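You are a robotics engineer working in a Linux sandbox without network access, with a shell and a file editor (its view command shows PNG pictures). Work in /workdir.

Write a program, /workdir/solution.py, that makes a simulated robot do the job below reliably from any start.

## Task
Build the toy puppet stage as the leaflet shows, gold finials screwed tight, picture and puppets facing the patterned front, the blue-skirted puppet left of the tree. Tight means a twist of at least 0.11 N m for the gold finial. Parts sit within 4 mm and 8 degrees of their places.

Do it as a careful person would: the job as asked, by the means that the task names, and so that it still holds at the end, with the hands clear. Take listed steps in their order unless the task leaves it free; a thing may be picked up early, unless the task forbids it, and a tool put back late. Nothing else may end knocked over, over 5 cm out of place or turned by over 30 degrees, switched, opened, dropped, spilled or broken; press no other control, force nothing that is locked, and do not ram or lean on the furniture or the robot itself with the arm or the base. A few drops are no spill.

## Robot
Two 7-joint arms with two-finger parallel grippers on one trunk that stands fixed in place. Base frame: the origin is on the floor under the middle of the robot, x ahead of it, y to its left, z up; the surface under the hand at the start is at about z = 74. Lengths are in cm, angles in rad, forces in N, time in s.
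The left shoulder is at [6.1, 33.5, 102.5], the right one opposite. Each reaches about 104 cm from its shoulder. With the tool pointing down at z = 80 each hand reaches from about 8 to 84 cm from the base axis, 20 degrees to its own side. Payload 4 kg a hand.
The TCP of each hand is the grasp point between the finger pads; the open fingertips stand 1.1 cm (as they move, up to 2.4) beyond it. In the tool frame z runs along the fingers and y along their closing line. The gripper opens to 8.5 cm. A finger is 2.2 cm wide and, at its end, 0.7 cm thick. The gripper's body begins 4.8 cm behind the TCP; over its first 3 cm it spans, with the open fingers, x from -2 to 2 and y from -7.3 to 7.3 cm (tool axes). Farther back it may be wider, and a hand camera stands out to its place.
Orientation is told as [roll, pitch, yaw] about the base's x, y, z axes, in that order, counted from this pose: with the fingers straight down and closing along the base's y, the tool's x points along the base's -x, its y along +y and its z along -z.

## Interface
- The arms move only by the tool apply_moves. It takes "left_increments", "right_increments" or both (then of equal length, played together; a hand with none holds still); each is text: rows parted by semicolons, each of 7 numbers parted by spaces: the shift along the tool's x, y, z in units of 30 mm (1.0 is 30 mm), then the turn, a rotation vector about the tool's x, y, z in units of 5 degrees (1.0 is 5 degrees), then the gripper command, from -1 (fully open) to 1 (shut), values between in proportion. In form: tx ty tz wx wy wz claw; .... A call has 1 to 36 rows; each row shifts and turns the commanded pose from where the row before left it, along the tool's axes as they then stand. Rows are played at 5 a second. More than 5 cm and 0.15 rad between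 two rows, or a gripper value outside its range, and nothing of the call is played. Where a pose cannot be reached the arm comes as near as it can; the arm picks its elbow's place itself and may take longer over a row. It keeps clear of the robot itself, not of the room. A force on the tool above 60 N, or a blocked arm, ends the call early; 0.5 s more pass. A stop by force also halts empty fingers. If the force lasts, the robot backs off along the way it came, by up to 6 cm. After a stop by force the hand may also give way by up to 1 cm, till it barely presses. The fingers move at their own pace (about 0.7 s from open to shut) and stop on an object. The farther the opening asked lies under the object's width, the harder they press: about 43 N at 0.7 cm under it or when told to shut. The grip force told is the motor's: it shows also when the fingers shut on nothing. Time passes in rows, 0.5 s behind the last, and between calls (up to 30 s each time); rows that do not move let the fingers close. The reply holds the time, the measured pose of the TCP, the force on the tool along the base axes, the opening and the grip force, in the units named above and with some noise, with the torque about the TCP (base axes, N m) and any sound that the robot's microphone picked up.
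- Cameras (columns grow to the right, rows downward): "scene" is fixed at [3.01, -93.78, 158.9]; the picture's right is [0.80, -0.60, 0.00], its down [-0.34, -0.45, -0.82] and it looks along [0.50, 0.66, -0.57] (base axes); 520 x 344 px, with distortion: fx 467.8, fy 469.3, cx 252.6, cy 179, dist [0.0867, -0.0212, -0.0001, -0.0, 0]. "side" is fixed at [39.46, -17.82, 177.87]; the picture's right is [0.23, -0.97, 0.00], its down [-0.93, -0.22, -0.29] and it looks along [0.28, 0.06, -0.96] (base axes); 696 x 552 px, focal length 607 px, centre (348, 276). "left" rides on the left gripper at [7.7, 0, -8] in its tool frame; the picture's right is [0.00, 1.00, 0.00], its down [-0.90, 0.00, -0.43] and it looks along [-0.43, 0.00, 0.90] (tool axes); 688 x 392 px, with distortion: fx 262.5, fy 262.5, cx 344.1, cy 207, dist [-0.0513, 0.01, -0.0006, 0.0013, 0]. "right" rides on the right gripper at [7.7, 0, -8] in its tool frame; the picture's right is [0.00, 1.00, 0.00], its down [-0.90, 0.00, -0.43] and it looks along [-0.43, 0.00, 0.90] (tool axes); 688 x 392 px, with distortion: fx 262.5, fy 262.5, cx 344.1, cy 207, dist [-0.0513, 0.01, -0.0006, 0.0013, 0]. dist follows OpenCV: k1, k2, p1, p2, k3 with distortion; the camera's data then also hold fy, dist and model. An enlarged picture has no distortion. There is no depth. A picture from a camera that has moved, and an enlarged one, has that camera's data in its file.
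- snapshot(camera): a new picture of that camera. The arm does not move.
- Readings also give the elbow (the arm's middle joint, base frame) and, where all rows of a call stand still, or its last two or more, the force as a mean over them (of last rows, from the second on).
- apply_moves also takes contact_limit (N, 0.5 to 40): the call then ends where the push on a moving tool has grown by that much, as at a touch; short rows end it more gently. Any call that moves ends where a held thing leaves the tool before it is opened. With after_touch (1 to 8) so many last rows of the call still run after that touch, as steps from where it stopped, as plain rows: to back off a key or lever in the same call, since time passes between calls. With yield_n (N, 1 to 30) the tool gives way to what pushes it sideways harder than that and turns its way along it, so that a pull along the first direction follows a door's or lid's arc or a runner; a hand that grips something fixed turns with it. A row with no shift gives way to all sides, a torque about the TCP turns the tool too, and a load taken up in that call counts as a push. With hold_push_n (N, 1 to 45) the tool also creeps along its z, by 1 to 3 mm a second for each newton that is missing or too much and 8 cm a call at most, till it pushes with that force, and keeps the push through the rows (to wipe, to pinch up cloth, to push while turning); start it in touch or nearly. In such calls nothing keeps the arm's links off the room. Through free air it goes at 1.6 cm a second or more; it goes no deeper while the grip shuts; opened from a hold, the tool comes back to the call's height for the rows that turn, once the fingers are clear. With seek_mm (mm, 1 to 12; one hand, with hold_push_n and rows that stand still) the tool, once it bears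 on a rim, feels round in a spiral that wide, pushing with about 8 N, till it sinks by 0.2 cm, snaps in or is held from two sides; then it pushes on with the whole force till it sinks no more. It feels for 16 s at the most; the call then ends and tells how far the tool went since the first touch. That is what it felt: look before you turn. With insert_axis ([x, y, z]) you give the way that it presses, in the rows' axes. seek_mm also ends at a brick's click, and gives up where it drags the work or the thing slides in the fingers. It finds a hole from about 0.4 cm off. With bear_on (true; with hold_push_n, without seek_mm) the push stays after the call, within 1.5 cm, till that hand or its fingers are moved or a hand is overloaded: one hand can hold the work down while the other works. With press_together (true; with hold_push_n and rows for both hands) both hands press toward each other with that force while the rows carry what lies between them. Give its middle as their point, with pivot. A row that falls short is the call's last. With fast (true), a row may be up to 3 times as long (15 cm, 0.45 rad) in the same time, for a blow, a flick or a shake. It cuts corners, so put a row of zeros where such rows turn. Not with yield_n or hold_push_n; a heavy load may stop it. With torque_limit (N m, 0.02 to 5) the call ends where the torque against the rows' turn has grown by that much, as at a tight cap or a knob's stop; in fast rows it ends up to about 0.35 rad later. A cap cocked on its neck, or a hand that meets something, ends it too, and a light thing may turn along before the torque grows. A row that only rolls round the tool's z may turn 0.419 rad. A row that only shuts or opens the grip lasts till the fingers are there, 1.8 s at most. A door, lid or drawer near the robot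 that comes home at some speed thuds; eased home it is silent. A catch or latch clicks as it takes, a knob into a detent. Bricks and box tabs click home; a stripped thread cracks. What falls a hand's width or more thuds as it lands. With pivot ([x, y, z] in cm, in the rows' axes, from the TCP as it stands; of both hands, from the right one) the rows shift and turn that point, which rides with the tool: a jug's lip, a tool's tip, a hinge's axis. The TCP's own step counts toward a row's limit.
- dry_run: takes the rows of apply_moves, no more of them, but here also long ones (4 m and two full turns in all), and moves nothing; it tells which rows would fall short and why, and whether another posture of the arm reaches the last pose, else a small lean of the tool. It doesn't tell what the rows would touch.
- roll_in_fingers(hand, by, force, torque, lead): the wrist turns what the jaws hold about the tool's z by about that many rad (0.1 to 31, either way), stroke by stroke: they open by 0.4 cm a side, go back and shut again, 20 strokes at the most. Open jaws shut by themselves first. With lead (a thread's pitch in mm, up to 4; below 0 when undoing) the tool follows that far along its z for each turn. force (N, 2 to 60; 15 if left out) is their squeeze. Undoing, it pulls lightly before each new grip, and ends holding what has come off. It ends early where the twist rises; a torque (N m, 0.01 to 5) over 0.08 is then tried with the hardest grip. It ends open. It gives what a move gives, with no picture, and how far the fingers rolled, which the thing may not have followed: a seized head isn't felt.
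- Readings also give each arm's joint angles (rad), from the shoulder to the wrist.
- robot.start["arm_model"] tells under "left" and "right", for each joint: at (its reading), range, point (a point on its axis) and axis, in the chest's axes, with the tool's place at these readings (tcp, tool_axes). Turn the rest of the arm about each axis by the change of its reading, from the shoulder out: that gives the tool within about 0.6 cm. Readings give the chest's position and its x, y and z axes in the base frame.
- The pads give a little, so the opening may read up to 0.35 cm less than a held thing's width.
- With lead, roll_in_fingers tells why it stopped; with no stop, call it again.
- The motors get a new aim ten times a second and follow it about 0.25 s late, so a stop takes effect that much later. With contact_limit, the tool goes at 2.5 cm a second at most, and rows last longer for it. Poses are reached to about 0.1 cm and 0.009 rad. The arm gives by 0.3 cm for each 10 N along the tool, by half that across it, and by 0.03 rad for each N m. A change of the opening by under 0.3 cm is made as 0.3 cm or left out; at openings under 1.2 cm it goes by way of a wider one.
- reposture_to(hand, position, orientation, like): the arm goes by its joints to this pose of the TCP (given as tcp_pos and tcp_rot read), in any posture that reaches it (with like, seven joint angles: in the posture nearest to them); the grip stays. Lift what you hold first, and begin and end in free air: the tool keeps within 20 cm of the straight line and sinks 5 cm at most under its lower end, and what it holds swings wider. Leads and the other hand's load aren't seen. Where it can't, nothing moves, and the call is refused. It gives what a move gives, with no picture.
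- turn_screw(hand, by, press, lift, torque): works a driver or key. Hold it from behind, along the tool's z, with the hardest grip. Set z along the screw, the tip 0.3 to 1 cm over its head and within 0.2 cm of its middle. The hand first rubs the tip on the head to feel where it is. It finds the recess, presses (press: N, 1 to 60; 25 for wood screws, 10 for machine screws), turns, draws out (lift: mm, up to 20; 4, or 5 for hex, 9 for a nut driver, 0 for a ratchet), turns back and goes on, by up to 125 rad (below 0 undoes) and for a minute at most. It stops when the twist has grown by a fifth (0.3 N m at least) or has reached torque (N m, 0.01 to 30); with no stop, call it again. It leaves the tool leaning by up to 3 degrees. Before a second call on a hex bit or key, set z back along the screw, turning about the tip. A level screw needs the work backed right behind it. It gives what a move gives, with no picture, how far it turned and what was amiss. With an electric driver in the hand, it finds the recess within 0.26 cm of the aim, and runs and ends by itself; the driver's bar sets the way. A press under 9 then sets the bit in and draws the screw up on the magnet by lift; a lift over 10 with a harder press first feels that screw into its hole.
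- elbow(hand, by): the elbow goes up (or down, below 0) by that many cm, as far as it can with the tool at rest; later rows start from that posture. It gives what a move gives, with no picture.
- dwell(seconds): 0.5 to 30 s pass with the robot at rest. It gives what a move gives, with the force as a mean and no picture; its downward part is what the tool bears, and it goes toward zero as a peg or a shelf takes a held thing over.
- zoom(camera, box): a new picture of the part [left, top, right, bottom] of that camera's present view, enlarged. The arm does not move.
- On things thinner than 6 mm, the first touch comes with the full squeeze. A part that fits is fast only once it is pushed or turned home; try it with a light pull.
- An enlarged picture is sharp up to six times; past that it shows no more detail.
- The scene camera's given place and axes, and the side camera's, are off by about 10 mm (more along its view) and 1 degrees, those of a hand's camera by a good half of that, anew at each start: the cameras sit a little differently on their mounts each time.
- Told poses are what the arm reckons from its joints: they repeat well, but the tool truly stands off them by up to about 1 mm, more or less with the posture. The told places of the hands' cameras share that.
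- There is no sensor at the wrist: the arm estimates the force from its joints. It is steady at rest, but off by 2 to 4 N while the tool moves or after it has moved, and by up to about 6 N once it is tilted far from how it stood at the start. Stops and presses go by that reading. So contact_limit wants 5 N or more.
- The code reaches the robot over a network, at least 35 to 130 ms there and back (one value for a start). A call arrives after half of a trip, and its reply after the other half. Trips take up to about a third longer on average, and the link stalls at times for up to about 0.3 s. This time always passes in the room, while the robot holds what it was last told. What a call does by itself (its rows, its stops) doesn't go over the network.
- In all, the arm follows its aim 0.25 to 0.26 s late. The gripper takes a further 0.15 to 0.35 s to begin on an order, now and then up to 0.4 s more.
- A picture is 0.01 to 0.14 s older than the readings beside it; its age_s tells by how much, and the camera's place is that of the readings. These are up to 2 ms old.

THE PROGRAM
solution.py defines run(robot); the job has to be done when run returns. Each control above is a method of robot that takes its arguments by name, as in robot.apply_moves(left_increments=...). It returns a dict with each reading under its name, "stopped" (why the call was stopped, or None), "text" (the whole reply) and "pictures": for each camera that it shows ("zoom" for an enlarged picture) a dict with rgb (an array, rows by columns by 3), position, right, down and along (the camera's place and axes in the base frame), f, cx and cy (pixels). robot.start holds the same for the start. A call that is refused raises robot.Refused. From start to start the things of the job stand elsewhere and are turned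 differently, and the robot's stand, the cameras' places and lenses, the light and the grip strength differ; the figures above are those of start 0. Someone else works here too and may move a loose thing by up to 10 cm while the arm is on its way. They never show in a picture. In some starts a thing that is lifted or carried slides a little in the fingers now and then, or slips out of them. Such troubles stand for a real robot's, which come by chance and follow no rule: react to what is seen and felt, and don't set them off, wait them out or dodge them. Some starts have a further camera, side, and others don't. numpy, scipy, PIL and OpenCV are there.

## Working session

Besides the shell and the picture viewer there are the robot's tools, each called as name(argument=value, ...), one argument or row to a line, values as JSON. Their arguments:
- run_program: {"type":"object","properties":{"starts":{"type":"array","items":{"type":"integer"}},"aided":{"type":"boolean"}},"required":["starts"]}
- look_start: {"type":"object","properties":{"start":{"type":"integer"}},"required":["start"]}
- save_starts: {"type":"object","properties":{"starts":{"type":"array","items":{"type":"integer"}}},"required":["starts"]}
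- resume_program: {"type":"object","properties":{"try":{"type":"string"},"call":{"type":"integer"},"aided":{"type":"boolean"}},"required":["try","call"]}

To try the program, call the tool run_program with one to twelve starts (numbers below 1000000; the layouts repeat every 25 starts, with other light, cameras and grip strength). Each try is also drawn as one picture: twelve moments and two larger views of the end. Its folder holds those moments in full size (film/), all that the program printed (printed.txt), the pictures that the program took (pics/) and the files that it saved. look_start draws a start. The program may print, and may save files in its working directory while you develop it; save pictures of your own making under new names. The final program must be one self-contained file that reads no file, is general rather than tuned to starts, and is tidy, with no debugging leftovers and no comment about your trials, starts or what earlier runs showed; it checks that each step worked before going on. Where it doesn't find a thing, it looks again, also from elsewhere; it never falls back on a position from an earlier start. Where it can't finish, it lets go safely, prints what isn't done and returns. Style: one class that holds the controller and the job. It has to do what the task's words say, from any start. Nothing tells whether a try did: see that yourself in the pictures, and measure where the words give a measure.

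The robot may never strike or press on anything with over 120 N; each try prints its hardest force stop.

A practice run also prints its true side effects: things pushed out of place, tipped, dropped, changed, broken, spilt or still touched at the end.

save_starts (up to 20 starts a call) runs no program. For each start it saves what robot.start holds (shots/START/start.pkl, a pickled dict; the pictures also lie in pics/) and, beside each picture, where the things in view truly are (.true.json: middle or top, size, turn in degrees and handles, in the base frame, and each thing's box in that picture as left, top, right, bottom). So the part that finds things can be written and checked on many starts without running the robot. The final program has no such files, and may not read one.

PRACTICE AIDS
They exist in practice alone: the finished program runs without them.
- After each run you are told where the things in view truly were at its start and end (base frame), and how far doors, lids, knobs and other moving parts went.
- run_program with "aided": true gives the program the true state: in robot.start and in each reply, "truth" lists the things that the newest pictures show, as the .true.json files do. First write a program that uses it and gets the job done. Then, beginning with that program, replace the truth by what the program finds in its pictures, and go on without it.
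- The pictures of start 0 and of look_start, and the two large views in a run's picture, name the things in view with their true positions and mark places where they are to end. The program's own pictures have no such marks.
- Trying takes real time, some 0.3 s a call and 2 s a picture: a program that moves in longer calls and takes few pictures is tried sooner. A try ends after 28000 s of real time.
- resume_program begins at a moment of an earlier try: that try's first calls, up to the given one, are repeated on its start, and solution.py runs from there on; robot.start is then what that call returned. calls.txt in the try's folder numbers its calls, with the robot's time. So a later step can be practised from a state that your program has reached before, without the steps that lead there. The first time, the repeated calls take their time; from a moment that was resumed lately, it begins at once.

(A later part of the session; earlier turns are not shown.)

run_program(
  starts=[730,731,732,733,734,735,736,737,738,739,740,741],
  aided=true,
)

```text
start 730: the program ran to its end; ended at 1414 s after 1062 calls; force stops 0; side effects: none; picture: runs/051_start730/film.png
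truly, at the start (base frame, cm): stage floor middle [67.5, -11.0, 75.2], turned -99.0 degrees; grooved stage post middle [80.5, 20.1, 84.2], turned -116.0 degrees; black trestle middle [71.5, 24.5, 77.4], turned -116.0 degrees; grooved stage post middle [76.1, 11.1, 84.2], turned 64.0 degrees; black trestle middle [67.1, 15.5, 77.4], turned -116.0 degrees; painted backdrop middle [68.3, -44.6, 81.8], turned -103.0 degrees; carved gable middle [53.4, -4.9, 76.7], turned -98.0 degrees; green banana trunk middle [47.4, -32.0, 75.4], turned -102.0 degrees; blue-skirted little puppet middle [56.2, -50.0, 79.7], turned -103.0 degrees; leaf-shaped tree middle [60.0, -33.4, 80.0], turned -103.0 degrees; red-faced little puppet middle [58.0, -41.7, 79.7], turned -103.0 degrees; gold finial middle [57.7, 30.2, 75.5], turned -91.0 degrees; gold finial middle [51.8, 13.7, 75.5], turned -66.0 degrees; figure holder middle [62.5, -43.2, 75.1], turned -103.0 degrees; post holder middle [73.4, 18.0, 75.1], turned -116.0 degrees
truly, at the end (base frame, cm): stage floor middle [67.5, -11.0, 75.2], turned -99.0 degrees; grooved stage post middle [73.7, 0.6, 84.4], turned -100.0 degrees; black trestle middle [65.2, -1.3, 77.6], turned -99.0 degrees; grooved stage post middle [69.6, -24.1, 84.4], turned 81.0 degrees; black trestle middle [62.3, -19.5, 77.6], turned -99.0 degrees; painted backdrop middle [71.6, -11.7, 83.8], turned -99.0 degrees; carved gable middle [71.6, -11.8, 94.1], turned -100.0 degrees; green banana trunk middle [63.8, -10.4, 79.7], turned -99.0 degrees; blue-skirted little puppet middle [64.7, -4.9, 84.6], turned -101.0 degrees; leaf-shaped tree middle [63.8, -10.5, 84.9], turned -98.0 degrees; red-faced little puppet middle [62.9, -15.9, 84.6], turned -101.0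 degrees; gold finial middle [57.7, 30.2, 75.5], turned -91.0 degrees; gold finial middle [51.8, 13.7, 75.5], turned -66.0 degrees; post holder middle [73.4, 18.0, 75.1], turned -116.0 degrees; stage leaflet middle [93.8, -10.5, 87.3], turned -104.0 degrees; figure holder middle [62.5, -43.2, 75.1], turned -103.0 degrees
RESULT right post True
RESULT left post True
RESULT backdrop True
RESULT gable True
341 the right trestle slipped out of the fingers
383 no grip suited the right trestle
424 no grip suited the right trestle
459 the right trestle is not where it was
RESULT right trestle True
RESULT left trestle True
RESULT trunk True
676 the tree slipped out of the fingers
726 no grip suited the tree
775 the fingers did not close on the tree
806 the fingers did not close on the tree
RESULT tree True
881 the blue puppet slipped out of the fingers
925 no grip suited the blue puppet
RESULT blue puppet True
RESULT red puppet True

start 731: the program ran to its end; ended at 1240 s after 907 calls; force stops 0; side effects: none; picture: runs/051_start731/film.png
truly, at the start (base frame, cm): stage floor middle [67.5, -11.0, 75.2], turned -99.0 degrees; grooved stage post middle [75.1, 16.8, 84.2], turned -124.0 degrees; black trestle middle [66.9, 22.5, 77.4], turned -124.0 degrees; grooved stage post middle [69.5, 8.6, 84.2], turned 56.0 degrees; black trestle middle [61.2, 14.2, 77.4], turned -124.0 degrees; painted backdrop middle [70.6, -47.9, 81.8], turned -92.0 degrees; carved gable middle [56.6, -6.8, 76.7], turned -101.0 degrees; green banana trunk middle [48.7, -32.3, 75.4], turned -107.0 degrees; blue-skirted little puppet middle [59.7, -55.5, 79.7], turned -92.0 degrees; leaf-shaped tree middle [60.2, -38.5, 80.0], turned -92.0 degrees; red-faced little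 puppet middle [59.9, -47.0, 79.7], turned -92.0 degrees; gold finial middle [56.6, 31.2, 75.5], turned -85.0 degrees; gold finial middle [55.2, 23.2, 75.5], turned -67.0 degrees; figure holder middle [64.7, -47.7, 75.1], turned -92.0 degrees; post holder middle [67.8, 15.8, 75.1], turned -124.0 degrees
truly, at the end (base frame, cm): stage floor middle [67.2, -10.9, 75.2], turned -100.0 degrees; grooved stage post middle [73.6, 0.7, 84.4], turned -100.0 degrees; black trestle middle [65.2, -1.2, 77.6], turned -100.0 degrees; grooved stage post middle [69.1, -23.9, 84.4], turned 80.0 degrees; black trestle middle [61.9, -19.3, 77.6], turned -100.0 degrees; painted backdrop middle [71.4, -11.6, 83.8], turned -101.0 degrees; carved gable middle [71.4, -11.7, 94.1], turned -100.0 degrees; green banana trunk middle [63.6, -10.2, 79.7], turned -100.0 degrees; blue-skirted little puppet middle [64.7, -4.6, 84.6], turned -102.0 degrees; leaf-shaped tree middle [63.6, -10.1, 84.9], turned -100.0 degrees; red-faced little puppet middle [62.6, -15.7, 84.6], turned -102.0 degrees; gold finial middle [56.6, 31.2, 75.5], turned -85.0 degrees; gold finial middle [54.7, 23.2, 75.5], turned -67.0 degrees; post holder middle [67.7, 15.7, 75.1], turned -124.0 degrees; stage leaflet middle [89.8, -17.6, 87.3], turned -98.0 degrees; figure holder middle [64.7, -47.7, 75.1], turned -92.0 degrees
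RESULT right post True
RESULT left post True
RESULT backdrop True
RESULT gable True
RESULT right trestle True
474 the left trestle slipped out of the fingers
517 no grip suited the left trestle
RESULT left trestle True
RESULT trunk True
RESULT tree True
RESULT blue puppet True
779 the red puppet slipped out of the fingers
RESULT red puppet True

start 732: the program ran to its end; ended at 801 s after 592 calls; force stops 0; side effects: none; picture: runs/051_start732/film.png
truly, at the start (base frame, cm): stage floor middle [67.5, -11.0, 75.2], turned -99.0 degrees; grooved stage post middle [80.2, 21.0, 84.2], turned -93.0 degrees; black trestle middle [70.2, 21.4, 77.4], turned -93.0 degrees; grooved stage post middle [79.7, 11.0, 84.2], turned 87.0 degrees; black trestle middle [69.7, 11.4, 77.4], turned -93.0 degrees; painted backdrop middle [71.6, -44.4, 81.8], turned -77.0 degrees; carved gable middle [55.4, -4.9, 76.7], turned -102.0 degrees; green banana trunk middle [47.6, -29.6, 75.4], turned -104.0 degrees; blue-skirted little puppet middle [63.0, -54.6, 79.7], turned -77.0 degrees; leaf-shaped tree middle [59.1, -38.1, 80.0], turned -77.0 degrees; red-faced little puppet middle [61.0, -46.4, 79.7], turned -77.0 degrees; gold finial middle [63.4, 30.7, 75.5], turned -80.0 degrees; gold finial middle [59.3, 24.1, 75.5], turned -92.0 degrees; post holder middle [74.4, 16.2, 75.1], turned -93.0 degrees; figure holder middle [65.8, -45.8, 75.1], turned -77.0 degrees
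truly, at the end (base frame, cm): stage floor middle [67.5, -11.0, 75.2], turned -99.0 degrees; grooved stage post middle [73.7, 0.6, 84.4], turned -99.0 degrees; black trestle middle [65.3, -1.4, 77.6], turned -99.0 degrees; grooved stage post middle [69.7, -24.1, 84.4], turned 81.0 degrees; black trestle middle [68.7, 11.5, 78.4], turned -92.0 degrees; painted backdrop middle [59.2, -23.2, 76.6], turned -103.0 degrees; carved gable middle [71.7, -11.7, 94.1], turned -100.0 degrees; green banana trunk middle [47.6, -29.7, 75.4], turned -103.0 degrees; blue-skirted little puppet middle [63.0, -54.6, 79.7], turned -77.0 degrees; leaf-shaped tree middle [59.1, -38.1, 80.0], turned -73.0 degrees; red-faced little puppet middle [61.0, -46.4, 79.7], turned -77.0 degrees; gold finial middle [63.4, 30.7, 75.5], turned -80.0 degrees; gold finial middle [59.3, 24.1, 75.5], turned -92.0 degrees; post holder middle [74.4, 16.2, 75.1], turned -93.0 degrees; stage leaflet middle [89.5, -15.6, 87.3], turned -109.0 degrees; figure holder middle [65.8, -45.8, 75.1], turned -77.0 degrees
RESULT right post True
RESULT left post True
146 the backdrop slipped out of the fingers
180 no grip suited the backdrop
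202 no grip suited the backdrop
224 no grip suited the backdrop
246 no grip suited the backdrop
RESULT backdrop False
RESULT gable True
475 the right trestle would not go in
498 the right trestle has slid, and the hand has no room to put it in
511 the right hand has no room to take the right trestle over
523 the right hand has no room to take the right trestle over
535 the right hand has no room to take the right trestle over
RESULT right trestle False
RESULT left trestle True

start 733: the program ran to its end; ended at 717 s after 680 calls; force stops 0; side effects: stage post1 on the floor; picture: runs/051_start733/film.png
truly, at the start (base frame, cm): stage floor middle [67.5, -11.0, 75.2], turned -99.0 degrees; grooved stage post middle [78.5, 23.2, 84.2], turned -65.0 degrees; black trestle middle [69.4, 19.0, 77.4], turned -65.0 degrees; grooved stage post middle [82.6, 14.1, 84.2], turned 115.0 degrees; black trestle middle [73.5, 9.9, 77.4], turned -65.0 degrees; painted backdrop middle [67.2, -39.4, 81.8], turned -99.0 degrees; carved gable middle [55.0, -4.4, 76.7], turned -118.0 degrees; green banana trunk middle [47.4, -32.0, 75.4], turned -102.0 degrees; blue-skirted little puppet middle [55.5, -45.7, 79.7], turned -99.0 degrees; leaf-shaped tree middle [57.9, -28.9, 80.0], turned -99.0 degrees; red-faced little puppet middle [56.6, -37.3, 79.7], turned -99.0 degrees; gold finial middle [64.0, 31.4, 75.5], turned -87.0 degrees; gold finial middle [61.9, 25.0, 75.5], turned -109.0 degrees; figure holder middle [61.3, -38.5, 75.1], turned -99.0 degrees; post holder middle [75.5, 16.3, 75.1], turned -65.0 degrees
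truly, at the end (base frame, cm): stage floor middle [67.5, -11.0, 75.2], turned -99.0 degrees; grooved stage post middle [78.5, 23.2, 84.2], turned -65.0 degrees; black trestle middle [66.0, 2.6, 77.1], turned -109.0 degrees; grooved stage post middle [28.8, 35.6, 1.0], turned -164.0 degrees; black trestle middle [73.5, 9.9, 77.4], turned -65.0 degrees; painted backdrop middle [67.2, -39.4, 81.8], turned -99.0 degrees; carved gable middle [55.0, -4.4, 76.7], turned -118.0 degrees; green banana trunk middle [47.4, -32.0, 75.4], turned -102.0 degrees; blue-skirted little puppet middle [55.5, -45.7, 79.7], turned -99.0 degrees; leaf-shaped tree middle [57.9, -28.9, 80.0], turned -99.0 degrees; red-faced little puppet middle [56.6, -37.3, 79.7], turned -99.0 degrees; gold finial middle [64.0, 31.4, 75.5], turned -87.0 degrees; gold finial middle [61.9, 25.0, 75.5], turned -109.0 degrees; figure holder middle [61.3, -38.5, 75.1], turned -99.0 degrees
167 the right post would not go home
185 the left hand has no clear way
200 the left hand has no clear way
215 the left hand has no clear way
230 the left hand has no clear way
RESULT right post False
235 the left hand has no clear way
252 the left hand has no clear way
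269 the left hand has no clear way
286 the left hand has no clear way
303 the left hand has no clear way
305 the left hand has no clear way
318 the left hand has no clear way
331 the left hand has no clear way
344 the left hand has no clear way
357 the left hand has no clear way
RESULT left post False
362 the left hand has no clear way
379 the left hand has no clear way
396 the left hand has no clear way
413 the left hand has no clear way
430 the left hand has no clear way
432 the left hand has no clear way
445 the left hand has no clear way
458 the left hand has no clear way
471 the left hand has no clear way
484 the left hand has no clear way
RESULT right trestle False
489 the left hand has no clear way
506 the left hand has no clear way
523 the left hand has no clear way
540 the left hand has no clear way
557 the left hand has no clear way
560 the left hand has no clear way
577 the left hand has no clear way
590 the left hand has no clear way
615 the left trestle slipped out of the fingers
676 no grip suited the left trestle
RESULT left trestle False

start 734: the program ran to its end; ended at 1443 s after 980 calls; force stops 0; side effects: none; picture: runs/051_start734/film.png
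truly, at the start (base frame, cm): stage floor middle [67.5, -11.0, 75.2], turned -99.0 degrees; grooved stage post middle [82.6, 22.0, 84.2], turned -79.0 degrees; black trestle middle [72.8, 20.1, 77.4], turned -79.0 degrees; grooved stage post middle [84.5, 12.2, 84.2], turned 101.0 degrees; black trestle middle [74.7, 10.3, 77.4], turned -79.0 degrees; painted backdrop middle [71.7, -46.7, 81.8], turned -81.0 degrees; carved gable middle [56.3, -6.6, 76.7], turned -85.0 degrees; green banana trunk middle [48.1, -30.0, 75.4], turned -106.0 degrees; blue-skirted little puppet middle [62.4, -56.2, 79.7], turned -81.0 degrees; leaf-shaped tree middle [59.8, -39.4, 80.0], turned -81.0 degrees; red-faced little puppet middle [61.0, -47.8, 79.7], turned -81.0 degrees; gold finial middle [70.2, 29.8, 75.5], turned -115.0 degrees; gold finial middle [54.3, 17.4, 75.5], turned -132.0 degrees; post holder middle [78.1, 16.0, 75.1], turned -79.0 degrees; figure holder middle [65.8, -47.6, 75.1], turned -81.0 degrees
truly, at the end (base frame, cm): stage floor middle [67.6, -11.0, 75.2], turned -99.0 degrees; grooved stage post middle [73.8, 0.7, 84.4], turned -99.0 degrees; black trestle middle [65.3, -1.3, 77.6], turned -99.0 degrees; grooved stage post middle [69.7, -24.1, 84.4], turned 80.0 degrees; black trestle middle [62.3, -19.5, 77.6], turned 80.0 degrees; painted backdrop middle [71.8, -11.6, 83.8], turned -99.0 degrees; carved gable middle [71.8, -11.6, 94.1], turned -99.0 degrees; green banana trunk middle [63.8, -10.4, 79.7], turned -100.0 degrees; blue-skirted little puppet middle [56.4, -48.3, 75.2], turned 15.0 degrees; leaf-shaped tree middle [63.8, -10.3, 84.9], turned -100.0 degrees; red-faced little puppet middle [62.9, -15.9, 84.6], turned -100.0 degrees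; gold finial middle [70.2, 29.8, 75.5], turned -115.0 degrees; gold finial middle [54.3, 17.4, 75.5], turned -132.0 degrees; stage leaflet middle [91.8, -16.6, 87.3], turned -105.0 degrees; figure holder middle [65.8, -47.6, 75.1], turned -81.0 degrees; post holder middle [78.1, 16.0, 75.1], turned -79.0 degrees
truly, parts that move: desk fan vanes turns from 0 (shut) to 180 (open) degrees: 0 at the start, 0 to 0 on the way, 0 at the end; desk fan speed dial turns from 0 (shut) to 120 (open) degrees: 0 at the start, 0 to 0 on the way, 0 at the end
RESULT right post True
RESULT left post True
RESULT backdrop True
RESULT gable True
284 the right trestle slipped out of the fingers
359 no grip suited the right trestle
RESULT right trestle True
RESULT left trestle True
RESULT trunk True
570 the tree slipped out of the fingers
621 no grip suited the tree
657 the fingers did not close on the tree
RESULT tree True
751 the blue puppet slipped out of the fingers
790 no grip suited the blue puppet
827 no grip suited the blue puppet
879 no grip suited the blue puppet
930 no grip suited the blue puppet
RESULT blue puppet False
RESULT red puppet True

start 735: the program ran to its end; ended at 875 s after 590 calls; force stops 0; side effects: none; picture: runs/051_start735/film.png
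truly, at the start (base frame, cm): stage floor middle [67.5, -11.0, 75.2], turned -99.0 degrees; grooved stage post middle [83.7, 20.2, 84.2], turned -130.0 degrees; black trestle middle [76.1, 26.7, 77.4], turned -130.0 degrees; grooved stage post middle [77.3, 12.6, 84.2], turned 50.0 degrees; black trestle middle [69.7, 19.0, 77.4], turned -130.0 degrees; painted backdrop middle [70.8, -46.7, 81.8], turned -81.0 degrees; carved gable middle [55.7, -4.1, 76.7], turned -97.0 degrees; green banana trunk middle [47.4, -32.0, 75.4], turned -102.0 degrees; blue-skirted little puppet middle [61.5, -56.2, 79.7], turned -81.0 degrees; leaf-shaped tree middle [58.8, -39.4, 80.0], turned -81.0 degrees; red-faced little puppet middle [60.1, -47.8, 79.7], turned -81.0 degrees; gold finial middle [59.7, 27.2, 75.5], turned -129.0 degrees; gold finial middle [55.4, 19.8, 75.5], turned -94.0 degrees; figure holder middle [64.9, -47.6, 75.1], turned -81.0 degrees; post holder middle [76.3, 19.9, 75.1], turned -130.0 degrees
truly, at the end (base frame, cm): stage floor middle [67.6, -11.0, 75.2], turned -99.0 degrees; grooved stage post middle [73.8, 0.6, 84.4], turned -99.0 degrees; black trestle middle [65.3, -1.3, 77.6], turned -99.0 degrees; grooved stage post middle [69.6, -24.1, 84.4], turned 81.0 degrees; black trestle middle [62.3, -19.5, 77.6], turned -99.0 degrees; painted backdrop middle [71.7, -11.7, 83.8], turned -100.0 degrees; carved gable middle [71.7, -11.7, 94.1], turned -99.0 degrees; green banana trunk middle [63.9, -10.4, 79.7], turned 81.0 degrees; blue-skirted little puppet middle [61.5, -56.2, 79.7], turned -81.0 degrees; leaf-shaped tree middle [58.8, -39.4, 80.0], turned -81.0 degrees; red-faced little puppet middle [60.1, -47.8, 79.7], turned -82.0 degrees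; gold finial middle [59.7, 27.2, 75.5], turned -129.0 degrees; gold finial middle [55.4, 19.8, 75.5], turned -94.0 degrees; figure holder middle [64.9, -47.6, 75.1], turned -81.0 degrees; stage leaflet middle [90.7, -11.6, 87.3], turned -114.0 degrees; post holder middle [76.3, 19.9, 75.1], turned -130.0 degrees
RESULT right post True
RESULT left post True
151 the backdrop slipped out of the fingers
RESULT backdrop True
RESULT gable True
RESULT right trestle True
RESULT left trestle True
449 the trunk slipped out of the fingers
489 no grip suited the trunk
RESULT trunk True

start 736: the program ran to its end; ended at 659 s after 503 calls; force stops 0; side effects: none; picture: runs/051_start736/film.png
truly, at the start (base frame, cm): stage floor middle [67.5, -11.0, 75.2], turned -99.0 degrees; grooved stage post middle [85.2, 23.4, 84.2], turned -109.0 degrees; black trestle middle [75.8, 26.7, 77.4], turned -109.0 degrees; grooved stage post middle [81.9, 13.9, 84.2], turned 71.0 degrees; black trestle middle [72.5, 17.2, 77.4], turned -109.0 degrees; painted backdrop middle [73.6, -44.9, 81.8], turned -83.0 degrees; carved gable middle [54.2, 0.1, 76.7], turned -97.0 degrees; green banana trunk middle [47.1, -31.3, 75.4], turned -101.0 degrees; blue-skirted little puppet middle [64.1, -54.2, 79.7], turned -83.0 degrees; leaf-shaped tree middle [61.8, -37.4, 80.0], turned -83.0 degrees; red-faced little puppet middle [62.9, -45.8, 79.7], turned -83.0 degrees; gold finial middle [68.0, 29.8, 75.5], turned -135.0 degrees; gold finial middle [63.6, 13.5, 75.5], turned -77.0 degrees; post holder middle [78.4, 20.5, 75.1], turned -109.0 degrees
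truly, at the end (base frame, cm): stage floor middle [67.5, -11.0, 75.2], turned -99.0 degrees; grooved stage post middle [73.7, 0.6, 84.4], turned -100.0 degrees; black trestle middle [65.3, -1.3, 77.6], turned 81.0 degrees; grooved stage post middle [69.6, -24.0, 84.4], turned 81.0 degrees; black trestle middle [72.5, 17.2, 77.4], turned -109.0 degrees; painted backdrop middle [59.1, -22.1, 76.6], turned -95.0 degrees; carved gable middle [71.7, -11.7, 94.1], turned -99.0 degrees; green banana trunk middle [47.0, -31.3, 75.4], turned -101.0 degrees; blue-skirted little puppet middle [64.1, -54.2, 79.7], turned -83.0 degrees; leaf-shaped tree middle [61.8, -37.4, 80.0], turned -84.0 degrees; red-faced little puppet middle [62.9, -45.8, 79.7], turned -83.0 degrees; gold finial middle [68.0, 29.8, 75.5], turned -135.0 degrees; gold finial middle [63.6, 13.5, 75.5], turned -77.0 degrees; post holder middle [78.4, 20.5, 75.1], turned -109.0 degrees; stage leaflet middle [94.1, -14.2, 87.3], turned -99.0 degrees
RESULT right post True
RESULT left post True
144 the backdrop slipped out of the fingers
178 no grip suited the backdrop
200 no grip suited the backdrop
222 no grip suited the backdrop
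244 no grip suited the backdrop
RESULT backdrop False
RESULT gable True
310 no grip suited the right trestle
336 no grip suited the right trestle
356 no grip suited the right trestle
376 no grip suited the right trestle
396 no grip suited the right trestle
RESULT right trestle False
412 the left trestle slipped out of the fingers
RESULT left trestle True

start 737: the program ran to its end; ended at 1008 s after 722 calls; force stops 0; side effects: stage trestle0 is still touched; picture: runs/051_start737/film.png
truly, at the start (base frame, cm): stage floor middle [67.5, -11.0, 75.2], turned -99.0 degrees; grooved stage post middle [84.7, 24.5, 84.2], turned -86.0 degrees; black trestle middle [74.7, 23.8, 77.4], turned -86.0 degrees; grooved stage post middle [85.4, 14.5, 84.2], turned 94.0 degrees; black trestle middle [75.5, 13.8, 77.4], turned -86.0 degrees; painted backdrop middle [76.4, -47.5, 81.8], turned -93.0 degrees; carved gable middle [58.1, 2.7, 76.7], turned -122.0 degrees; green banana trunk middle [48.2, -36.2, 75.4], turned -117.0 degrees; blue-skirted little puppet middle [65.4, -54.9, 79.7], turned -93.0 degrees; leaf-shaped tree middle [66.2, -37.9, 80.0], turned -93.0 degrees; red-faced little puppet middle [65.7, -46.4, 79.7], turned -93.0 degrees; gold finial middle [62.2, 33.2, 75.5], turned -62.0 degrees; gold finial middle [59.9, 17.1, 75.5], turned -119.0 degrees; post holder middle [79.6, 19.1, 75.1], turned -86.0 degrees
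truly, at the end (base frame, cm): stage floor middle [67.6, -11.0, 75.2], turned -99.0 degrees; grooved stage post middle [73.8, 0.7, 84.4], turned -99.0 degrees; black trestle middle [53.9, -44.9, 104.7], turned 33.0 degrees; grooved stage post middle [69.7, -24.0, 84.4], turned 80.0 degrees; black trestle middle [62.3, -19.5, 77.6], turned -99.0 degrees; painted backdrop middle [71.8, -11.6, 83.8], turned -100.0 degrees; carved gable middle [71.7, -11.7, 94.1], turned -99.0 degrees; green banana trunk middle [48.2, -36.2, 75.4], turned -117.0 degrees; blue-skirted little puppet middle [65.4, -54.9, 79.7], turned -93.0 degrees; leaf-shaped tree middle [65.9, -37.9, 80.0], turned -93.0 degrees; red-faced little puppet middle [65.7, -46.4, 79.7], turned -93.0 degrees; gold finial middle [62.2, 33.2, 75.5], turned -62.0 degrees; gold finial middle [59.9, 17.1, 75.5], turned -119.0 degrees; figure holder middle [70.4, -47.2, 75.1], turned -93.0 degrees
RESULT right post True
RESULT left post True
142 the backdrop slipped out of the fingers
RESULT backdrop True
RESULT gable True
RESULT right trestle True
408 the left trestle slipped out of the fingers
469 the left trestle is not where it was
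564 the left trestle would not go home
617 the left trestle would not go home
667 the left trestle would not go home
RESULT left trestle False
670 the right hand cannot reach that far
683 the right hand cannot reach that far
696 the right hand cannot reach that far
709 the right hand cannot reach that far
722 the right hand cannot reach that far

start 738: the program ran to its end; ended at 1855 s after 1096 calls; force stops 0; side effects: stage trestle1 is still touched; picture: runs/051_start738/film.png
truly, at the start (base frame, cm): stage floor middle [67.5, -11.0, 75.2], turned -99.0 degrees; grooved stage post middle [80.9, 26.6, 84.2], turned -81.0 degrees; black trestle middle [71.1, 25.0, 77.4], turned -81.0 degrees; grooved stage post middle [82.5, 16.7, 84.2], turned 99.0 degrees; black trestle middle [72.6, 15.1, 77.4], turned -81.0 degrees; painted backdrop middle [69.0, -42.9, 81.8], turned -90.0 degrees; carved gable middle [54.9, 4.2, 76.7], turned -84.0 degrees; green banana trunk middle [46.4, -31.8, 75.4], turned -100.0 degrees; blue-skirted little puppet middle [58.4, -50.9, 79.7], turned -90.0 degrees; leaf-shaped tree middle [58.3, -33.9, 80.0], turned -90.0 degrees; red-faced little puppet middle [58.3, -42.4, 79.7], turned -90.0 degrees; gold finial middle [61.9, 30.3, 75.5], turned -70.0 degrees; gold finial middle [53.9, 24.4, 75.5], turned -95.0 degrees; post holder middle [76.3, 20.8, 75.1], turned -81.0 degrees
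truly, at the end (base frame, cm): stage floor middle [67.5, -11.0, 75.2], turned -99.0 degrees; grooved stage post middle [73.7, 0.7, 84.4], turned -100.0 degrees; black trestle middle [65.0, 9.7, 74.7], turned -140.0 degrees; grooved stage post middle [69.6, -24.0, 84.4], turned 81.0 degrees; black trestle middle [54.0, -44.9, 105.4], turned 33.0 degrees; painted backdrop middle [57.1, -16.6, 76.6], turned -96.0 degrees; carved gable middle [71.6, -11.6, 94.1], turned -100.0 degrees; green banana trunk middle [46.2, -31.7, 75.4], turned -99.0 degrees; blue-skirted little puppet middle [58.4, -50.9, 79.7], turned -90.0 degrees; leaf-shaped tree middle [58.3, -33.9, 80.0], turned -14.0 degrees; red-faced little puppet middle [58.3, -42.4, 79.7], turned -90.0 degrees; gold finial middle [61.9, 30.3, 75.5], turned -70.0 degrees; gold finial middle [53.9, 24.4, 75.5], turned -95.0 degrees; figure holder middle [63.1, -42.9, 75.1], turned -90.0 degrees
truly, parts that move: desk fan speed dial turns from 0 (shut) to 120 (open) degrees: 0 at the start, 0 to 0 on the way, 0 at the end
RESULT right post True
RESULT left post True
150 the backdrop slipped out of the fingers
184 no grip suited the backdrop
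206 no grip suited the backdrop
228 no grip suited the backdrop
250 no grip suited the backdrop
RESULT backdrop False
RESULT gable True
502 the right trestle could not be made out in the fingers
532 the right trestle has slid, and the hand has no room to put it in
544 the right hand has no room to take the right trestle over
556 the right hand has no room to take the right trestle over
568 the right hand has no room to take the right trestle over
RESULT right trestle False
588 the left trestle slipped out of the fingers
695 not found: left trestle
830 not found: left trestle
973 the left trestle would not go home
1033 the left trestle would not go home
RESULT left trestle False
1036 the right hand cannot reach that far
1051 the right hand cannot reach that far
1066 the right hand cannot reach that far
1081 the right hand cannot reach that far
1096 the right hand cannot reach that far

start 739: the program ran to its end; ended at 822 s after 564 calls; force stops 1, the hardest at 60 N; side effects: none; picture: runs/051_start739/film.png
truly, at the start (base frame, cm): stage floor middle [67.5, -11.0, 75.2], turned -99.0 degrees; grooved stage post middle [86.0, 20.3, 84.2], turned -110.0 degrees; black trestle middle [76.6, 23.7, 77.4], turned -110.0 degrees; grooved stage post middle [82.6, 10.9, 84.2], turned 70.0 degrees; black trestle middle [73.2, 14.3, 77.4], turned -110.0 degrees; painted backdrop middle [70.0, -47.1, 81.8], turned -121.0 degrees; carved gable middle [54.8, -4.2, 76.7], turned -89.0 degrees; green banana trunk middle [48.4, -32.1, 75.4], turned -96.0 degrees; blue-skirted little puppet middle [56.8, -48.5, 79.7], turned -121.0 degrees; leaf-shaped tree middle [65.4, -33.9, 80.0], turned -121.0 degrees; red-faced little puppet middle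 [61.0, -41.2, 79.7], turned -121.0 degrees; gold finial middle [64.8, 24.2, 75.5], turned -106.0 degrees; gold finial middle [53.0, 15.1, 75.5], turned -81.0 degrees; figure holder middle [64.9, -44.1, 75.1], turned -121.0 degrees
truly, at the end (base frame, cm): stage floor middle [67.5, -11.0, 75.2], turned -99.0 degrees; grooved stage post middle [73.7, 0.7, 84.4], turned -100.0 degrees; black trestle middle [65.3, -1.3, 77.6], turned -99.0 degrees; grooved stage post middle [69.6, -24.0, 84.4], turned 81.0 degrees; black trestle middle [62.3, -19.5, 77.6], turned -99.0 degrees; painted backdrop middle [71.7, -11.6, 83.8], turned -99.0 degrees; carved gable middle [71.7, -11.7, 94.1], turned -99.0 degrees; green banana trunk middle [63.9, -10.4, 79.7], turned -99.0 degrees; blue-skirted little puppet middle [56.7, -48.5, 79.7], turned -120.0 degrees; leaf-shaped tree middle [65.3, -33.9, 80.0], turned -119.0 degrees; red-faced little puppet middle [61.0, -41.2, 79.7], turned -121.0 degrees; gold finial middle [64.8, 24.2, 75.5], turned -106.0 degrees; gold finial middle [53.0, 15.1, 75.5], turned -81.0 degrees; figure holder middle [64.9, -44.1, 75.1], turned -121.0 degrees; stage leaflet middle [92.8, -13.5, 87.3], turned -105.0 degrees; post holder middle [79.1, 17.5, 75.1], turned -110.0 degrees
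RESULT right post True
RESULT left post True
142 the backdrop slipped out of the fingers
RESULT backdrop True
RESULT gable True
RESULT right trestle True
RESULT left trestle True
442 the trunk slipped out of the fingers
483 no grip suited the trunk
RESULT trunk True

start 740: the program ran to its end; ended at 1785 s after 1108 calls; force stops 0; side effects: none; picture: runs/051_start740/film.png
truly, at the start (base frame, cm): stage floor middle [67.5, -11.0, 75.2], turned -99.0 degrees; grooved stage post middle [79.9, 22.0, 84.2], turned -73.0 degrees; black trestle middle [70.3, 19.2, 77.4], turned -73.0 degrees; grooved stage post middle [82.8, 12.4, 84.2], turned 107.0 degrees; black trestle middle [73.2, 9.6, 77.4], turned -73.0 degrees; painted backdrop middle [68.1, -47.3, 81.8], turned -104.0 degrees; carved gable middle [53.9, -4.3, 76.7], turned -76.0 degrees; green banana trunk middle [47.3, -30.2, 75.4], turned -92.0 degrees; blue-skirted little puppet middle [55.9, -52.6, 79.7], turned -104.0 degrees; leaf-shaped tree middle [59.8, -36.0, 80.0], turned -104.0 degrees; red-faced little puppet middle [57.8, -44.3, 79.7], turned -104.0 degrees; gold finial middle [56.6, 29.3, 75.5], turned -125.0 degrees; gold finial middle [58.4, 11.8, 75.5], turned -75.0 degrees
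truly, at the end (base frame, cm): stage floor middle [67.6, -11.0, 75.2], turned -99.0 degrees; grooved stage post middle [73.8, 0.7, 84.4], turned -99.0 degrees; black trestle middle [65.3, -1.3, 77.6], turned -99.0 degrees; grooved stage post middle [69.7, -24.0, 84.4], turned 81.0 degrees; black trestle middle [62.4, -19.5, 77.6], turned -99.0 degrees; painted backdrop middle [71.8, -11.6, 83.8], turned -99.0 degrees; carved gable middle [71.8, -11.6, 94.1], turned -99.0 degrees; green banana trunk middle [63.9, -10.3, 79.7], turned -99.0 degrees; blue-skirted little puppet middle [64.9, -4.8, 84.6], turned -99.0 degrees; leaf-shaped tree middle [63.9, -10.3, 84.9], turned 81.0 degrees; red-faced little puppet middle [63.0, -15.9, 84.6], turned -100.0 degrees; gold finial middle [56.6, 29.3, 75.5], turned -125.0 degrees; gold finial middle [58.4, 11.8, 75.5], turned -75.0 degrees; stage leaflet middle [92.1, -14.6, 87.3], turned -101.0 degrees; figure holder middle [62.3, -45.9, 75.1], turned -104.0 degrees; post holder middle [76.1, 15.6, 75.1], turned -73.0 degrees
truly, parts that move: desk fan speed dial turns from 0 (shut) to 120 (open) degrees: 0 at the start, 0 to 0 on the way, 0 at the end
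RESULT right post True
RESULT left post True
RESULT backdrop True
RESULT gable True
297 the right trestle slipped out of the fingers
384 not found: right trestle
488 no grip suited the right trestle
RESULT right trestle True
RESULT left trestle True
631 the trunk slipped out of the fingers
671 no grip suited the trunk
RESULT trunk True
799 the tree slipped out of the fingers
850 no grip suited the tree
RESULT tree True
935 the blue puppet slipped out of the fingers
978 no grip suited the blue puppet
RESULT blue puppet True
RESULT red puppet True

start 741: the program ran to its end; ended at 1131 s after 811 calls; force stops 0; side effects: none; picture: runs/051_start741/film.png
truly, at the start (base frame, cm): stage floor middle [67.8, -10.8, 75.2], turned -99.0 degrees; grooved stage post middle [79.7, 26.4, 84.2], turned -71.0 degrees; black trestle middle [70.3, 23.1, 77.4], turned -71.0 degrees; grooved stage post middle [83.0, 17.0, 84.2], turned 109.0 degrees; black trestle middle [73.6, 13.6, 77.4], turned -71.0 degrees; painted backdrop middle [66.6, -47.1, 81.8], turned -104.0 degrees; carved gable middle [59.1, -1.0, 76.7], turned -102.0 degrees; green banana trunk middle [47.0, -28.8, 75.4], turned -99.0 degrees; blue-skirted little puppet middle [54.4, -52.4, 79.7], turned -104.0 degrees; leaf-shaped tree middle [58.4, -35.9, 80.0], turned -104.0 degrees; red-faced little puppet middle [56.3, -44.1, 79.7], turned -104.0 degrees; gold finial middle [59.7, 32.9, 75.5], turned -75.0 degrees; gold finial middle [54.9, 16.7, 75.5], turned -123.0 degrees; figure holder middle [60.9, -45.7, 75.1], turned -104.0 degrees; stage leaflet middle [87.0, -15.2, 87.3], turned -105.0 degrees
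truly, at the end (base frame, cm): stage floor middle [67.8, -10.8, 75.2], turned -98.0 degrees; grooved stage post middle [73.8, 0.9, 84.4], turned -99.0 degrees; black trestle middle [65.5, -1.1, 77.6], turned 81.0 degrees; grooved stage post middle [77.1, -8.6, 75.0], turned 80.0 degrees; black trestle middle [62.7, -19.4, 77.6], turned -99.0 degrees; painted backdrop middle [66.6, -47.1, 81.8], turned -104.0 degrees; carved gable middle [59.1, -1.0, 76.7], turned -102.0 degrees; green banana trunk middle [64.1, -10.1, 79.7], turned -99.0 degrees; blue-skirted little puppet middle [65.1, -4.6, 84.6], turned -99.0 degrees; leaf-shaped tree middle [64.1, -10.1, 84.9], turned -99.0 degrees; red-faced little puppet middle [60.6, -28.6, 76.9], turned -25.0 degrees; gold finial middle [59.7, 32.9, 75.5], turned -75.0 degrees; gold finial middle [54.9, 16.7, 75.5], turned -123.0 degrees; figure holder middle [60.9, -45.7, 75.1], turned -104.0 degrees
59 the right post slipped out of the fingers
101 no grip suited the right post
143 no grip suited the right post
186 no grip suited the right post
232 no grip suited the right post
RESULT right post False
RESULT left post True
RESULT right trestle True
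366 the left trestle slipped out of the fingers
407 no grip suited the left trestle
RESULT left trestle True
RESULT trunk True
RESULT tree True
RESULT blue puppet True
676 the red puppet slipped out of the fingers
716 the fingers did not close on the red puppet
746 the fingers did not close on the red puppet
776 the fingers did not close on the red puppet
807 the fingers did not close on the red puppet
RESULT red puppet False
```

```bash
cd /workdir/runs/051_start733; grep -v "^ *[0-9]* *[0-9.]* *fit/" log.txt | cut -c1-260 | sed -n 1,140p
```

```text
  0    0.0  SCENARIO 7 {'right post': 13, 'left trestle': 9, 'red puppet': 7}
  0    0.0  find 
  4    3.6   search floor
  4    3.6    guesses floor 1.75 0.88 (68.1 -11.4 -10) | 1.36 0.58 (67.7 -13.4 170) | 1.31 0.59 (68.6 -8.4 170)
 16   21.7  park left
 22   35.5  unwind right
 22   35.5   park right
 30   55.4  park right
 31   58.5  find 
 35   69.3   search leaflet
 35   69.3    guesses leaflet 1.19 0.73 (83.0 -12.3 -9) | 0.50 0.23 (85.9 -37.4 37) | 0.32 0.19 (91.7 5.3 -22)
 37   69.3   search figure holder
 37   69.3    guesses figure holder 1.26 0.63 (61.1 -38.6 -9) | 1.11 0.59 (77.2 12.4 -156) | 0.53 0.19 (60.9 -44.8 -135)
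 39   69.3   search gable
 39   69.3    guesses gable 1.45 0.80 (55.0 -4.5 -28) | 0.77 0.50 (57.7 0.5 -28) | 0.33 0.20 (62.3 27.0 -16)
 41   69.3   search post holder
 41   69.3    guesses post holder 1.56 0.78 (75.8 16.2 -156) | 1.54 0.77 (75.7 16.2 -155) | 1.30 0.60 (76.1 16.1 -65)
 43   69.3   search trunk
 43   69.3    guesses trunk 1.60 0.80 (47.3 -32.1 -12) | 1.10 0.55 (46.7 -35.0 -12) | 1.01 0.50 (48.0 -29.1 -12)
 45   69.3   search right finial
 45   69.3    guesses right finial 1.65 0.83 (64.2 31.3 -166) | 1.63 0.83 (61.9 25.0 176) | 0.68 0.45 (92.2 -55.3 -161)
 47   69.3   search left finial
 47   69.3    guesses left finial 1.63 0.83 (61.9 25.0 -139) | 1.62 0.81 (64.2 31.3 165) | 0.68 0.45 (92.2 -55.3 -116)
 49   69.3  install right post
 49   69.3   pick right post
 49   69.3    choose_grip right post left passing False gap 1.20 cost 0.0 at [-0.5  0.  10. ] z [ 0.71  0.   -0.71] x [-0.7  0.  -0.7]
 58   97.8    set_jaws left 0.00 -> 1.99 [-2.4, 4.0, -1.1]
 59   99.7   park right
 60  101.8   DROP right post at row 13
 61  106.7   still held
 62  108.1   unwind left
 62  108.1    park left
 65  123.5   enter left right post
 66  123.5     TRUTH green paint tin [96.6, -50.2, 76.5] -99.0 0
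 69  123.5     trial/follow_slide right post 0.38 fit 0.25 at [ 0.33 -0.08 -0.16] [-0. -3. -0.]
 69  123.5     trial/follow_slide right post 0.47 fit 0.32 at [ 1.64 -0.32 -2.23] [ -3. -19.  -0.]
 69  123.5     trial/follow_slide right post 0.92 fit 0.58 at [ 2.68 -0.47 -4.8 ] [ -6. -35.  -0.]
 69  123.5    measure left right post tips-mouths [[7.96, -0.07, -0.22]] part [ 11.21 -12.56   1.19] [ -0.  -33.9  -0.3] force [-0.3, 4.1, -3.0]
 77  139.6     watch right True az -90 el 42 d 40
 78  139.6     TRUTH yellow paint tin [93.1, -56.3, 76.5] -59.0 0
 79  139.6     trial/follow_slide right post 1.20 fit 0.71 at [ 0.43 -0.06  0.01] [-1. -5.  0.]
 79  139.6     trial/follow_slide right post 1.22 fit 0.72 at [ 0.42 -0.06  0.02] [-1. -5.  0.]
 79  139.6    measure left right post tips-mouths [[3.0, 0.71, 0.27]] part [  6.63 -11.7    1.87] [ -3.  -19.7  -0.8] force [0.6, 0.9, -0.3]
 89  152.4     trial/follow_slide right post 1.14 fit 0.72 at [ 0.51 -0.08  0.03] [-1. -5.  0.]
 89  152.4     trial/follow_slide right post 1.17 fit 0.73 at [ 0.51 -0.07  0.03] [-1. -5.  0.]
 89  152.4    measure left right post tips-mouths [[0.16, 0.0, -0.21]] part [  3.86 -12.37   1.4 ] [ -4.1 -17.4  -1.3] force [-3.7, 2.6, 4.0]
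 97  162.3     watch right True az -135 el 28 d 30
 99  162.3     trial/follow_slide right post 1.23 fit 0.73 at [ 0.45 -0.05  0.18] [-1. -5.  0.]
 99  162.3     trial/follow_slide right post 1.22 fit 0.72 at [ 0.44 -0.04  0.19] [-1. -5.  0.]
 99  162.3    measure left right post tips-mouths [[0.37, 0.24, 0.28]] part [  4.05 -12.13   1.89] [ -4.4 -17.9  -0.6] force [0.0, 3.4, -3.0]
105  170.1      > apply_moves stopped in row 8 (left hand): touch [] ('left', [0.8, 2.5, -1.4])
109  171.7     trial/follow_slide right post 1.25 fit 0.72 at [0.3  0.   0.05] [-1. -3.  0.]
109  171.7     trial/follow_slide right post 1.24 fit 0.72 at [0.29 0.   0.06] [-1. -3.  0.]
109  171.7    measure left right post tips-mouths [[0.61, -0.02, 0.06]] part [  4.23 -12.38   1.65] [ -4.6 -20.2  -1.1] force [-1.5, 2.2, 1.7]
117  180.1     watch right True az -90 el 28 d 40
119  180.1     trial/follow_slide right post 1.13 fit 0.72 at [0.06 0.02 0.01] [-0. -1. -0.]
119  180.1     trial/follow_slide right post 1.12 fit 0.72 at [0.06 0.02 0.01] [-0. -1. -0.]
119  180.1    measure left right post tips-mouths [[0.19, 0.39, 0.27]] part [  3.82 -11.97   1.86] [ -4.8 -19.9  -0.9] force [1.6, 2.0, -0.6]
128  191.0      > apply_moves stopped in row 8 (left hand): touch [] ('left', [0.0, 1.6, -1.7])
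131  191.0     trial/follow_slide right post 1.18 fit 0.73 at [ 0.1   0.01 -0.03] [ 0. -1.  0.]
131  191.0     trial/follow_slide right post 1.17 fit 0.73 at [ 0.1   0.01 -0.03] [ 0. -1.  0.]
131  191.0    measure left right post tips-mouths [[0.28, -0.02, -0.03]] part [  3.88 -12.37   1.56] [ -5.3 -20.7  -0.8] force [0.0, 1.6, -1.7]
139  199.4     watch right True az -135 el 28 d 30
141  199.4     trial/follow_slide right post 1.23 fit 0.73 at [ 0.04 -0.01 -0.01] [ 0. -0. -0.]
141  199.4     trial/follow_slide right post 1.23 fit 0.73 at [ 0.04 -0.01 -0.01] [ 0. -0. -0.]
141  199.4    measure left right post tips-mouths [[-0.26, 0.45, 0.39]] part [  3.37 -11.9    1.99] [ -5.2 -19.6  -0.8] force [0.2, 2.3, 0.0]
152  209.1     trial/follow_slide right post 1.30 fit 0.74 at [ 0.09  0.03 -0.05] [ 0. -0.  0.]
152  209.1     trial/follow_slide right post 1.29 fit 0.74 at [ 0.09  0.03 -0.05] [ 0. -0.  0.]
152  209.1    measure left right post tips-mouths [[0.14, -0.04, -0.31]] part [  3.76 -12.37   1.27] [ -5.8 -20.1  -0.6] force [0.4, 4.4, 1.4]
152  209.1   lower left right post
154  212.6      > apply_moves stopped in row 6 (left hand): touch [] ('left', [1.6, 2.1, -0.4])
157  212.6     trial/follow_slide right post 1.28 fit 0.74 at [ 0.11  0.02 -0.01] [ 0. -0.  0.]
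157  212.6     trial/follow_slide right post 1.27 fit 0.74 at [ 0.11  0.02 -0.01] [ 0. -0.  0.]
157  212.6    measure left right post tips-mouths [[0.15, -0.05, -0.36]] part [  3.76 -12.37   1.23] [ -5.9 -20.4  -0.8] force [1.6, 2.1, -0.4]
159  216.2      > apply_moves stopped in row 6 (left hand): touch [] ('left', [-0.7, 1.9, -1.6])
162  216.2     trial/follow_slide right post 1.26 fit 0.73 at [ 0.03  0.01 -0.02] [ 0.  0. -0.]
162  216.2     trial/follow_slide right post 1.26 fit 0.73 at [ 0.03  0.01 -0.02] [ 0.  0. -0.]
162  216.2    measure left right post tips-mouths [[0.15, -0.04, -0.35]] part [  3.76 -12.36   1.23] [ -5.8 -20.5  -0.8] force [-0.7, 1.9, -1.6]
164  219.8      > apply_moves stopped in row 6 (left hand): touch [] ('left', [-1.7, 0.6, -0.7])
167  219.8     trial/follow_slide right post 1.31 fit 0.75 at [ 0.05 -0.04 -0.02] [ 0. -0. -0.]
167  219.8     trial/follow_slide right post 1.32 fit 0.75 at [ 0.05 -0.04 -0.03] [ 0. -0. -0.]
167  219.8    measure left right post tips-mouths [[0.16, -0.02, -0.36]] part [  3.77 -12.34   1.22] [ -6.  -20.4  -0.6] force [-1.7, 0.6, -0.7]
167  219.8  TROUBLE the right post would not go home lower<install<persist
167  219.8  recover 
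167  219.8   retreat left
168  222.2    park left
170  231.4   retreat right
180  234.9   find 
180  234.9   find 
180  234.9  install right post
181  238.3   unwind left
181  238.3    park left
185  243.3  TROUBLE the left hand has no clear way travel<install<persist
185  243.3  recover 
185  243.3   retreat left
186  244.7    park left
187  247.1   retreat right
197  248.2   find 
197  248.2   find 
197  248.2  install right post
197  248.2   unwind left
197  248.2    park left
200  253.1  TROUBLE the left hand has no clear way travel<install<persist
200  253.1  recover 
200  253.1   retreat left
201  254.5    park left
202  256.9   retreat right
212  258.0   find 
212  258.0   find 
212  258.0  install right post
212  258.0   unwind left
212  258.0    park left
215  263.0  TROUBLE the left hand has no clear way travel<install<persist
215  263.0  recover 
215  263.0   retreat left
216  264.4    park left
217  266.9   retreat right
227  267.9   find 
227  267.9   find 
227  267.9  install right post
227  267.9   unwind left
227  267.9    park left
230  272.8  TROUBLE the left hand has no clear way travel<install<persist
230  272.8  RESULT right post False
230  272.8  withdraw left
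230  272.8   retreat left
231  274.2    park left
232  276.6   unwind left
232  276.6    park left
235  280.0  TROUBLE the left hand has no clear way travel<withdraw<persist
235  280.0  recover 
235  280.0   retreat left
236  281.4    park left
237  283.9   retreat right
247  285.0   find 
247  285.0   find 
247  285.0  withdraw left
247  285.0   retreat left
248  287.7    park left
249  288.7   unwind left
```

```bash
cd /workdir/runs/051_start737; grep -v "^ *[0-9]* *[0-9.]* *\(fit/\|trial/\)" log.txt | cut -c1-250 | awk '$1>=405 && $1<=570'
```

```text
406  553.7    set_jaws left 0.00 -> 1.40 [0.3, -0.4, -0.6]
407  555.7   DROP left trestle at row 8
408  559.5   forget left trestle
408  559.5  TROUBLE the left trestle slipped out of the fingers call<call<drive<travel<install<persist
408  559.5  recover 
408  559.5   retreat left
409  560.8    set_jaws left 0.70 -> 0.81 [1.4, -2.1, 0.6]
410  563.9   retreat right
413  573.0   TRUTH black trestle [68.3, 6.3, 76.9] -94.0 0
428  573.0   find 
428  573.0   find 
432  577.1    rummage left trestle
432  577.1     guesses left trestle 0.69 0.48 (65.5 4.8 26) | 0.68 0.45 (68.8 6.0 -96) | 0.64 0.44 (66.7 5.8 5) | 0.59 0.44 (69.3 3.8 139) | 0.49 0.29 (69.6 5.2 -141) | 0.47 0.38 (75.0 3.7 149) | 0.45 0.36 (69.5 5.9 122) | 0.44 0.34 (67.1 6.3 162) | 
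432  577.1      close_views left trestle
435  583.6       watch left True az 179 el 30 d 30
437  587.3       watch left True az 103 el 30 d 30
438  587.3     examine left trestle views 433-438 n 130 no  2.6 0.48 0.82 t180 | 1.7 0.47 0.81 t180 | -10.7 0.34 0.62 t93
442  601.9    rummage left trestle
442  601.9     guesses left trestle 0.94 0.56 (68.2 6.1 -69) | 0.79 0.49 (68.4 7.0 -6) | 0.77 0.49 (70.3 6.0 -173) | 0.76 0.46 (70.4 5.8 158) | 0.59 0.36 (70.3 6.0 -148) | 0.56 0.37 (71.0 5.2 -114) | 0.55 0.39 (67.8 5.6 -135) | 0.51 0.33 (65.0 4.4 -1
442  601.9      close_views left trestle
445  608.3       watch left True az 133 el 29 d 30
447  613.6       watch left True az -137 el 42 d 30
448  613.6     examine left trestle views 443-448 n 130 no  -3.8 0.41 0.70 t177 | -4.3 0.40 0.73 t177 | -9.7 0.36 0.68 t53
453  633.5    rummage left trestle
453  633.5     guesses left trestle 0.60 0.41 (69.9 4.2 146) | 0.59 0.39 (68.4 6.8 -5) | 0.59 0.37 (67.8 8.0 40) | 0.58 0.37 (69.5 7.5 172) | 0.55 0.38 (66.9 6.4 -117) | 0.51 0.38 (67.7 4.4 -58) | 0.48 0.36 (65.3 4.5 -4) | 0.45 0.31 (70.1 6.5 -51) | 
453  633.5      close_views left trestle
456  639.7       watch left True az 178 el 29 d 30
458  646.8       watch left True az 91 el 30 d 30
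459  646.8     examine left trestle views 454-459 n 130 no  4.8 0.50 0.82 t180 | 3.7 0.49 0.83 t179 | -9.3 0.36 0.64 t91
459  646.8      close_views left trestle
462  659.8       watch left True az 90 el 30 d 30
464  664.5       watch left True az 179 el 30 d 30
465  664.5     examine left trestle views 460-465 n 130 FOUND  err [0.1  0.17 0.92] yaw 76 tilt 180/0 9.7 0.54 0.88 t180 | 8.7 0.53 0.88 t180 | 2.8 0.48 0.84 t59
465  664.5  install left trestle
465  664.5   pick left trestle
465  664.5    choose_grip left trestle left passing True gap 0.70 cost 2.0 at [ 0.  -0.   0.9] z [0. 0. 1.] x [ 0. -1.  0.]
469  687.9    forget left trestle
469  687.9  TROUBLE the left trestle is not where it was spot<reach_for<grasp<pick<install<persist
469  687.9  recover 
469  687.9   retreat left
470  689.4    set_jaws left 6.53 -> 6.51 [0.1, -2.2, -1.4]
471  692.5   retreat right
489  702.7   find 
489  702.7   find 
494  709.1    rummage left trestle
494  709.1     guesses left trestle 0.94 0.64 (68.3 6.2 157) | 0.76 0.46 (66.9 5.9 37) | 0.75 0.49 (66.6 5.7 -89) | 0.56 0.39 (68.9 5.9 -177) | 0.55 0.36 (68.3 5.6 -176) | 0.55 0.38 (69.2 7.0 150) | 0.52 0.35 (72.3 3.5 137) | 0.51 0.36 (70.7 5.2 -99)
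494  709.1      close_views left trestle
497  715.4       watch left True az 179 el 29 d 30
499  723.1       watch left True az 90 el 30 d 30
500  723.1     examine left trestle views 495-500 n 130 FOUND  err [ 0.04 -0.07  0.55] yaw -4 tilt 180/0 5.9 0.51 0.82 t180 | 5.1 0.50 0.83 t180 | -11.0 0.34 0.61 t87
500  723.1  install left trestle
500  723.1   pick left trestle
500  723.1    choose_grip left trestle left passing True gap 0.70 cost 2.1 at [ 0.  -0.3  0.9] z [0.   0.34 0.94] x [ 0.  -0.9  0.3]
507  750.1    set_jaws left 0.00 -> 4.40 [1.3, -2.5, -0.5]
508  751.5   hand_over left left trestle
508  751.5    park right
521  780.3    set_jaws right 0.00 -> 1.40 [-1.9, 0.4, -6.2]
521  780.3    release left
522  781.5     set_jaws left 5.80 -> 5.80 [-0.1, 0.1, -1.1]
524  786.8   park left
526  795.5   enter right left trestle
528  799.0     watch left True az 89 el 15 d 40
531  803.0     watch left True az 134 el 13 d 30
533  803.0    measure right left trestle tips-mouths [[-0.13, 0.07, 2.62]] part [-3.91  9.26  4.32] [ 0.3  0.5 -0.3] force [-1.3, 4.5, 1.7]
540  812.9     watch left True az 74 el 30 d 30
542  812.9    measure right left trestle tips-mouths [[0.04, -0.06, 0.45]] part [-3.76  9.13  2.15] [ 0.4  0.1 -0. ] force [-1.6, 1.8, 1.0]
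549  819.1    measure right left trestle tips-mouths [[0.01, 0.02, -0.48]] part [-3.79  9.21  1.22] [ 0.4 -0.2 -0. ] force [-3.5, 1.5, -0.1]
549  819.1   lower right left trestle
551  823.0      > apply_moves stopped in row 6 (right hand): touch [] ('right', [-2.2, 3.4, -1.1])
554  823.0    measure right left trestle tips-mouths [[0.04, -0.01, -1.33]] part [-3.75  9.18  0.37] [0.1 0.4 0. ] force [-2.2, 3.4, -1.1]
556  826.4      > apply_moves stopped in row 5 (right hand): touch [] ('right', [-3.0, 3.4, -0.8])
559  826.4    measure right left trestle tips-mouths [[0.05, -0.01, -1.33]] part [-3.74  9.18  0.37] [0.2 0.4 0. ] force [-3.0, 3.4, -0.8]
561  829.7      > apply_moves stopped in row 5 (right hand): touch [] ('right', [-4.6, 2.6, 0.3])
564  829.7    measure right left trestle tips-mouths [[-0.03, 0.04, -1.33]] part [-3.82  9.23  0.37] [ 0.2  0.4 -0. ] force [-4.6, 2.6, 0.3]
564  829.7  TROUBLE the left trestle would not go home lower<install<persist
564  829.7  recover 
564  829.7   retreat left
564  829.7   retreat right
565  832.3    park right
```

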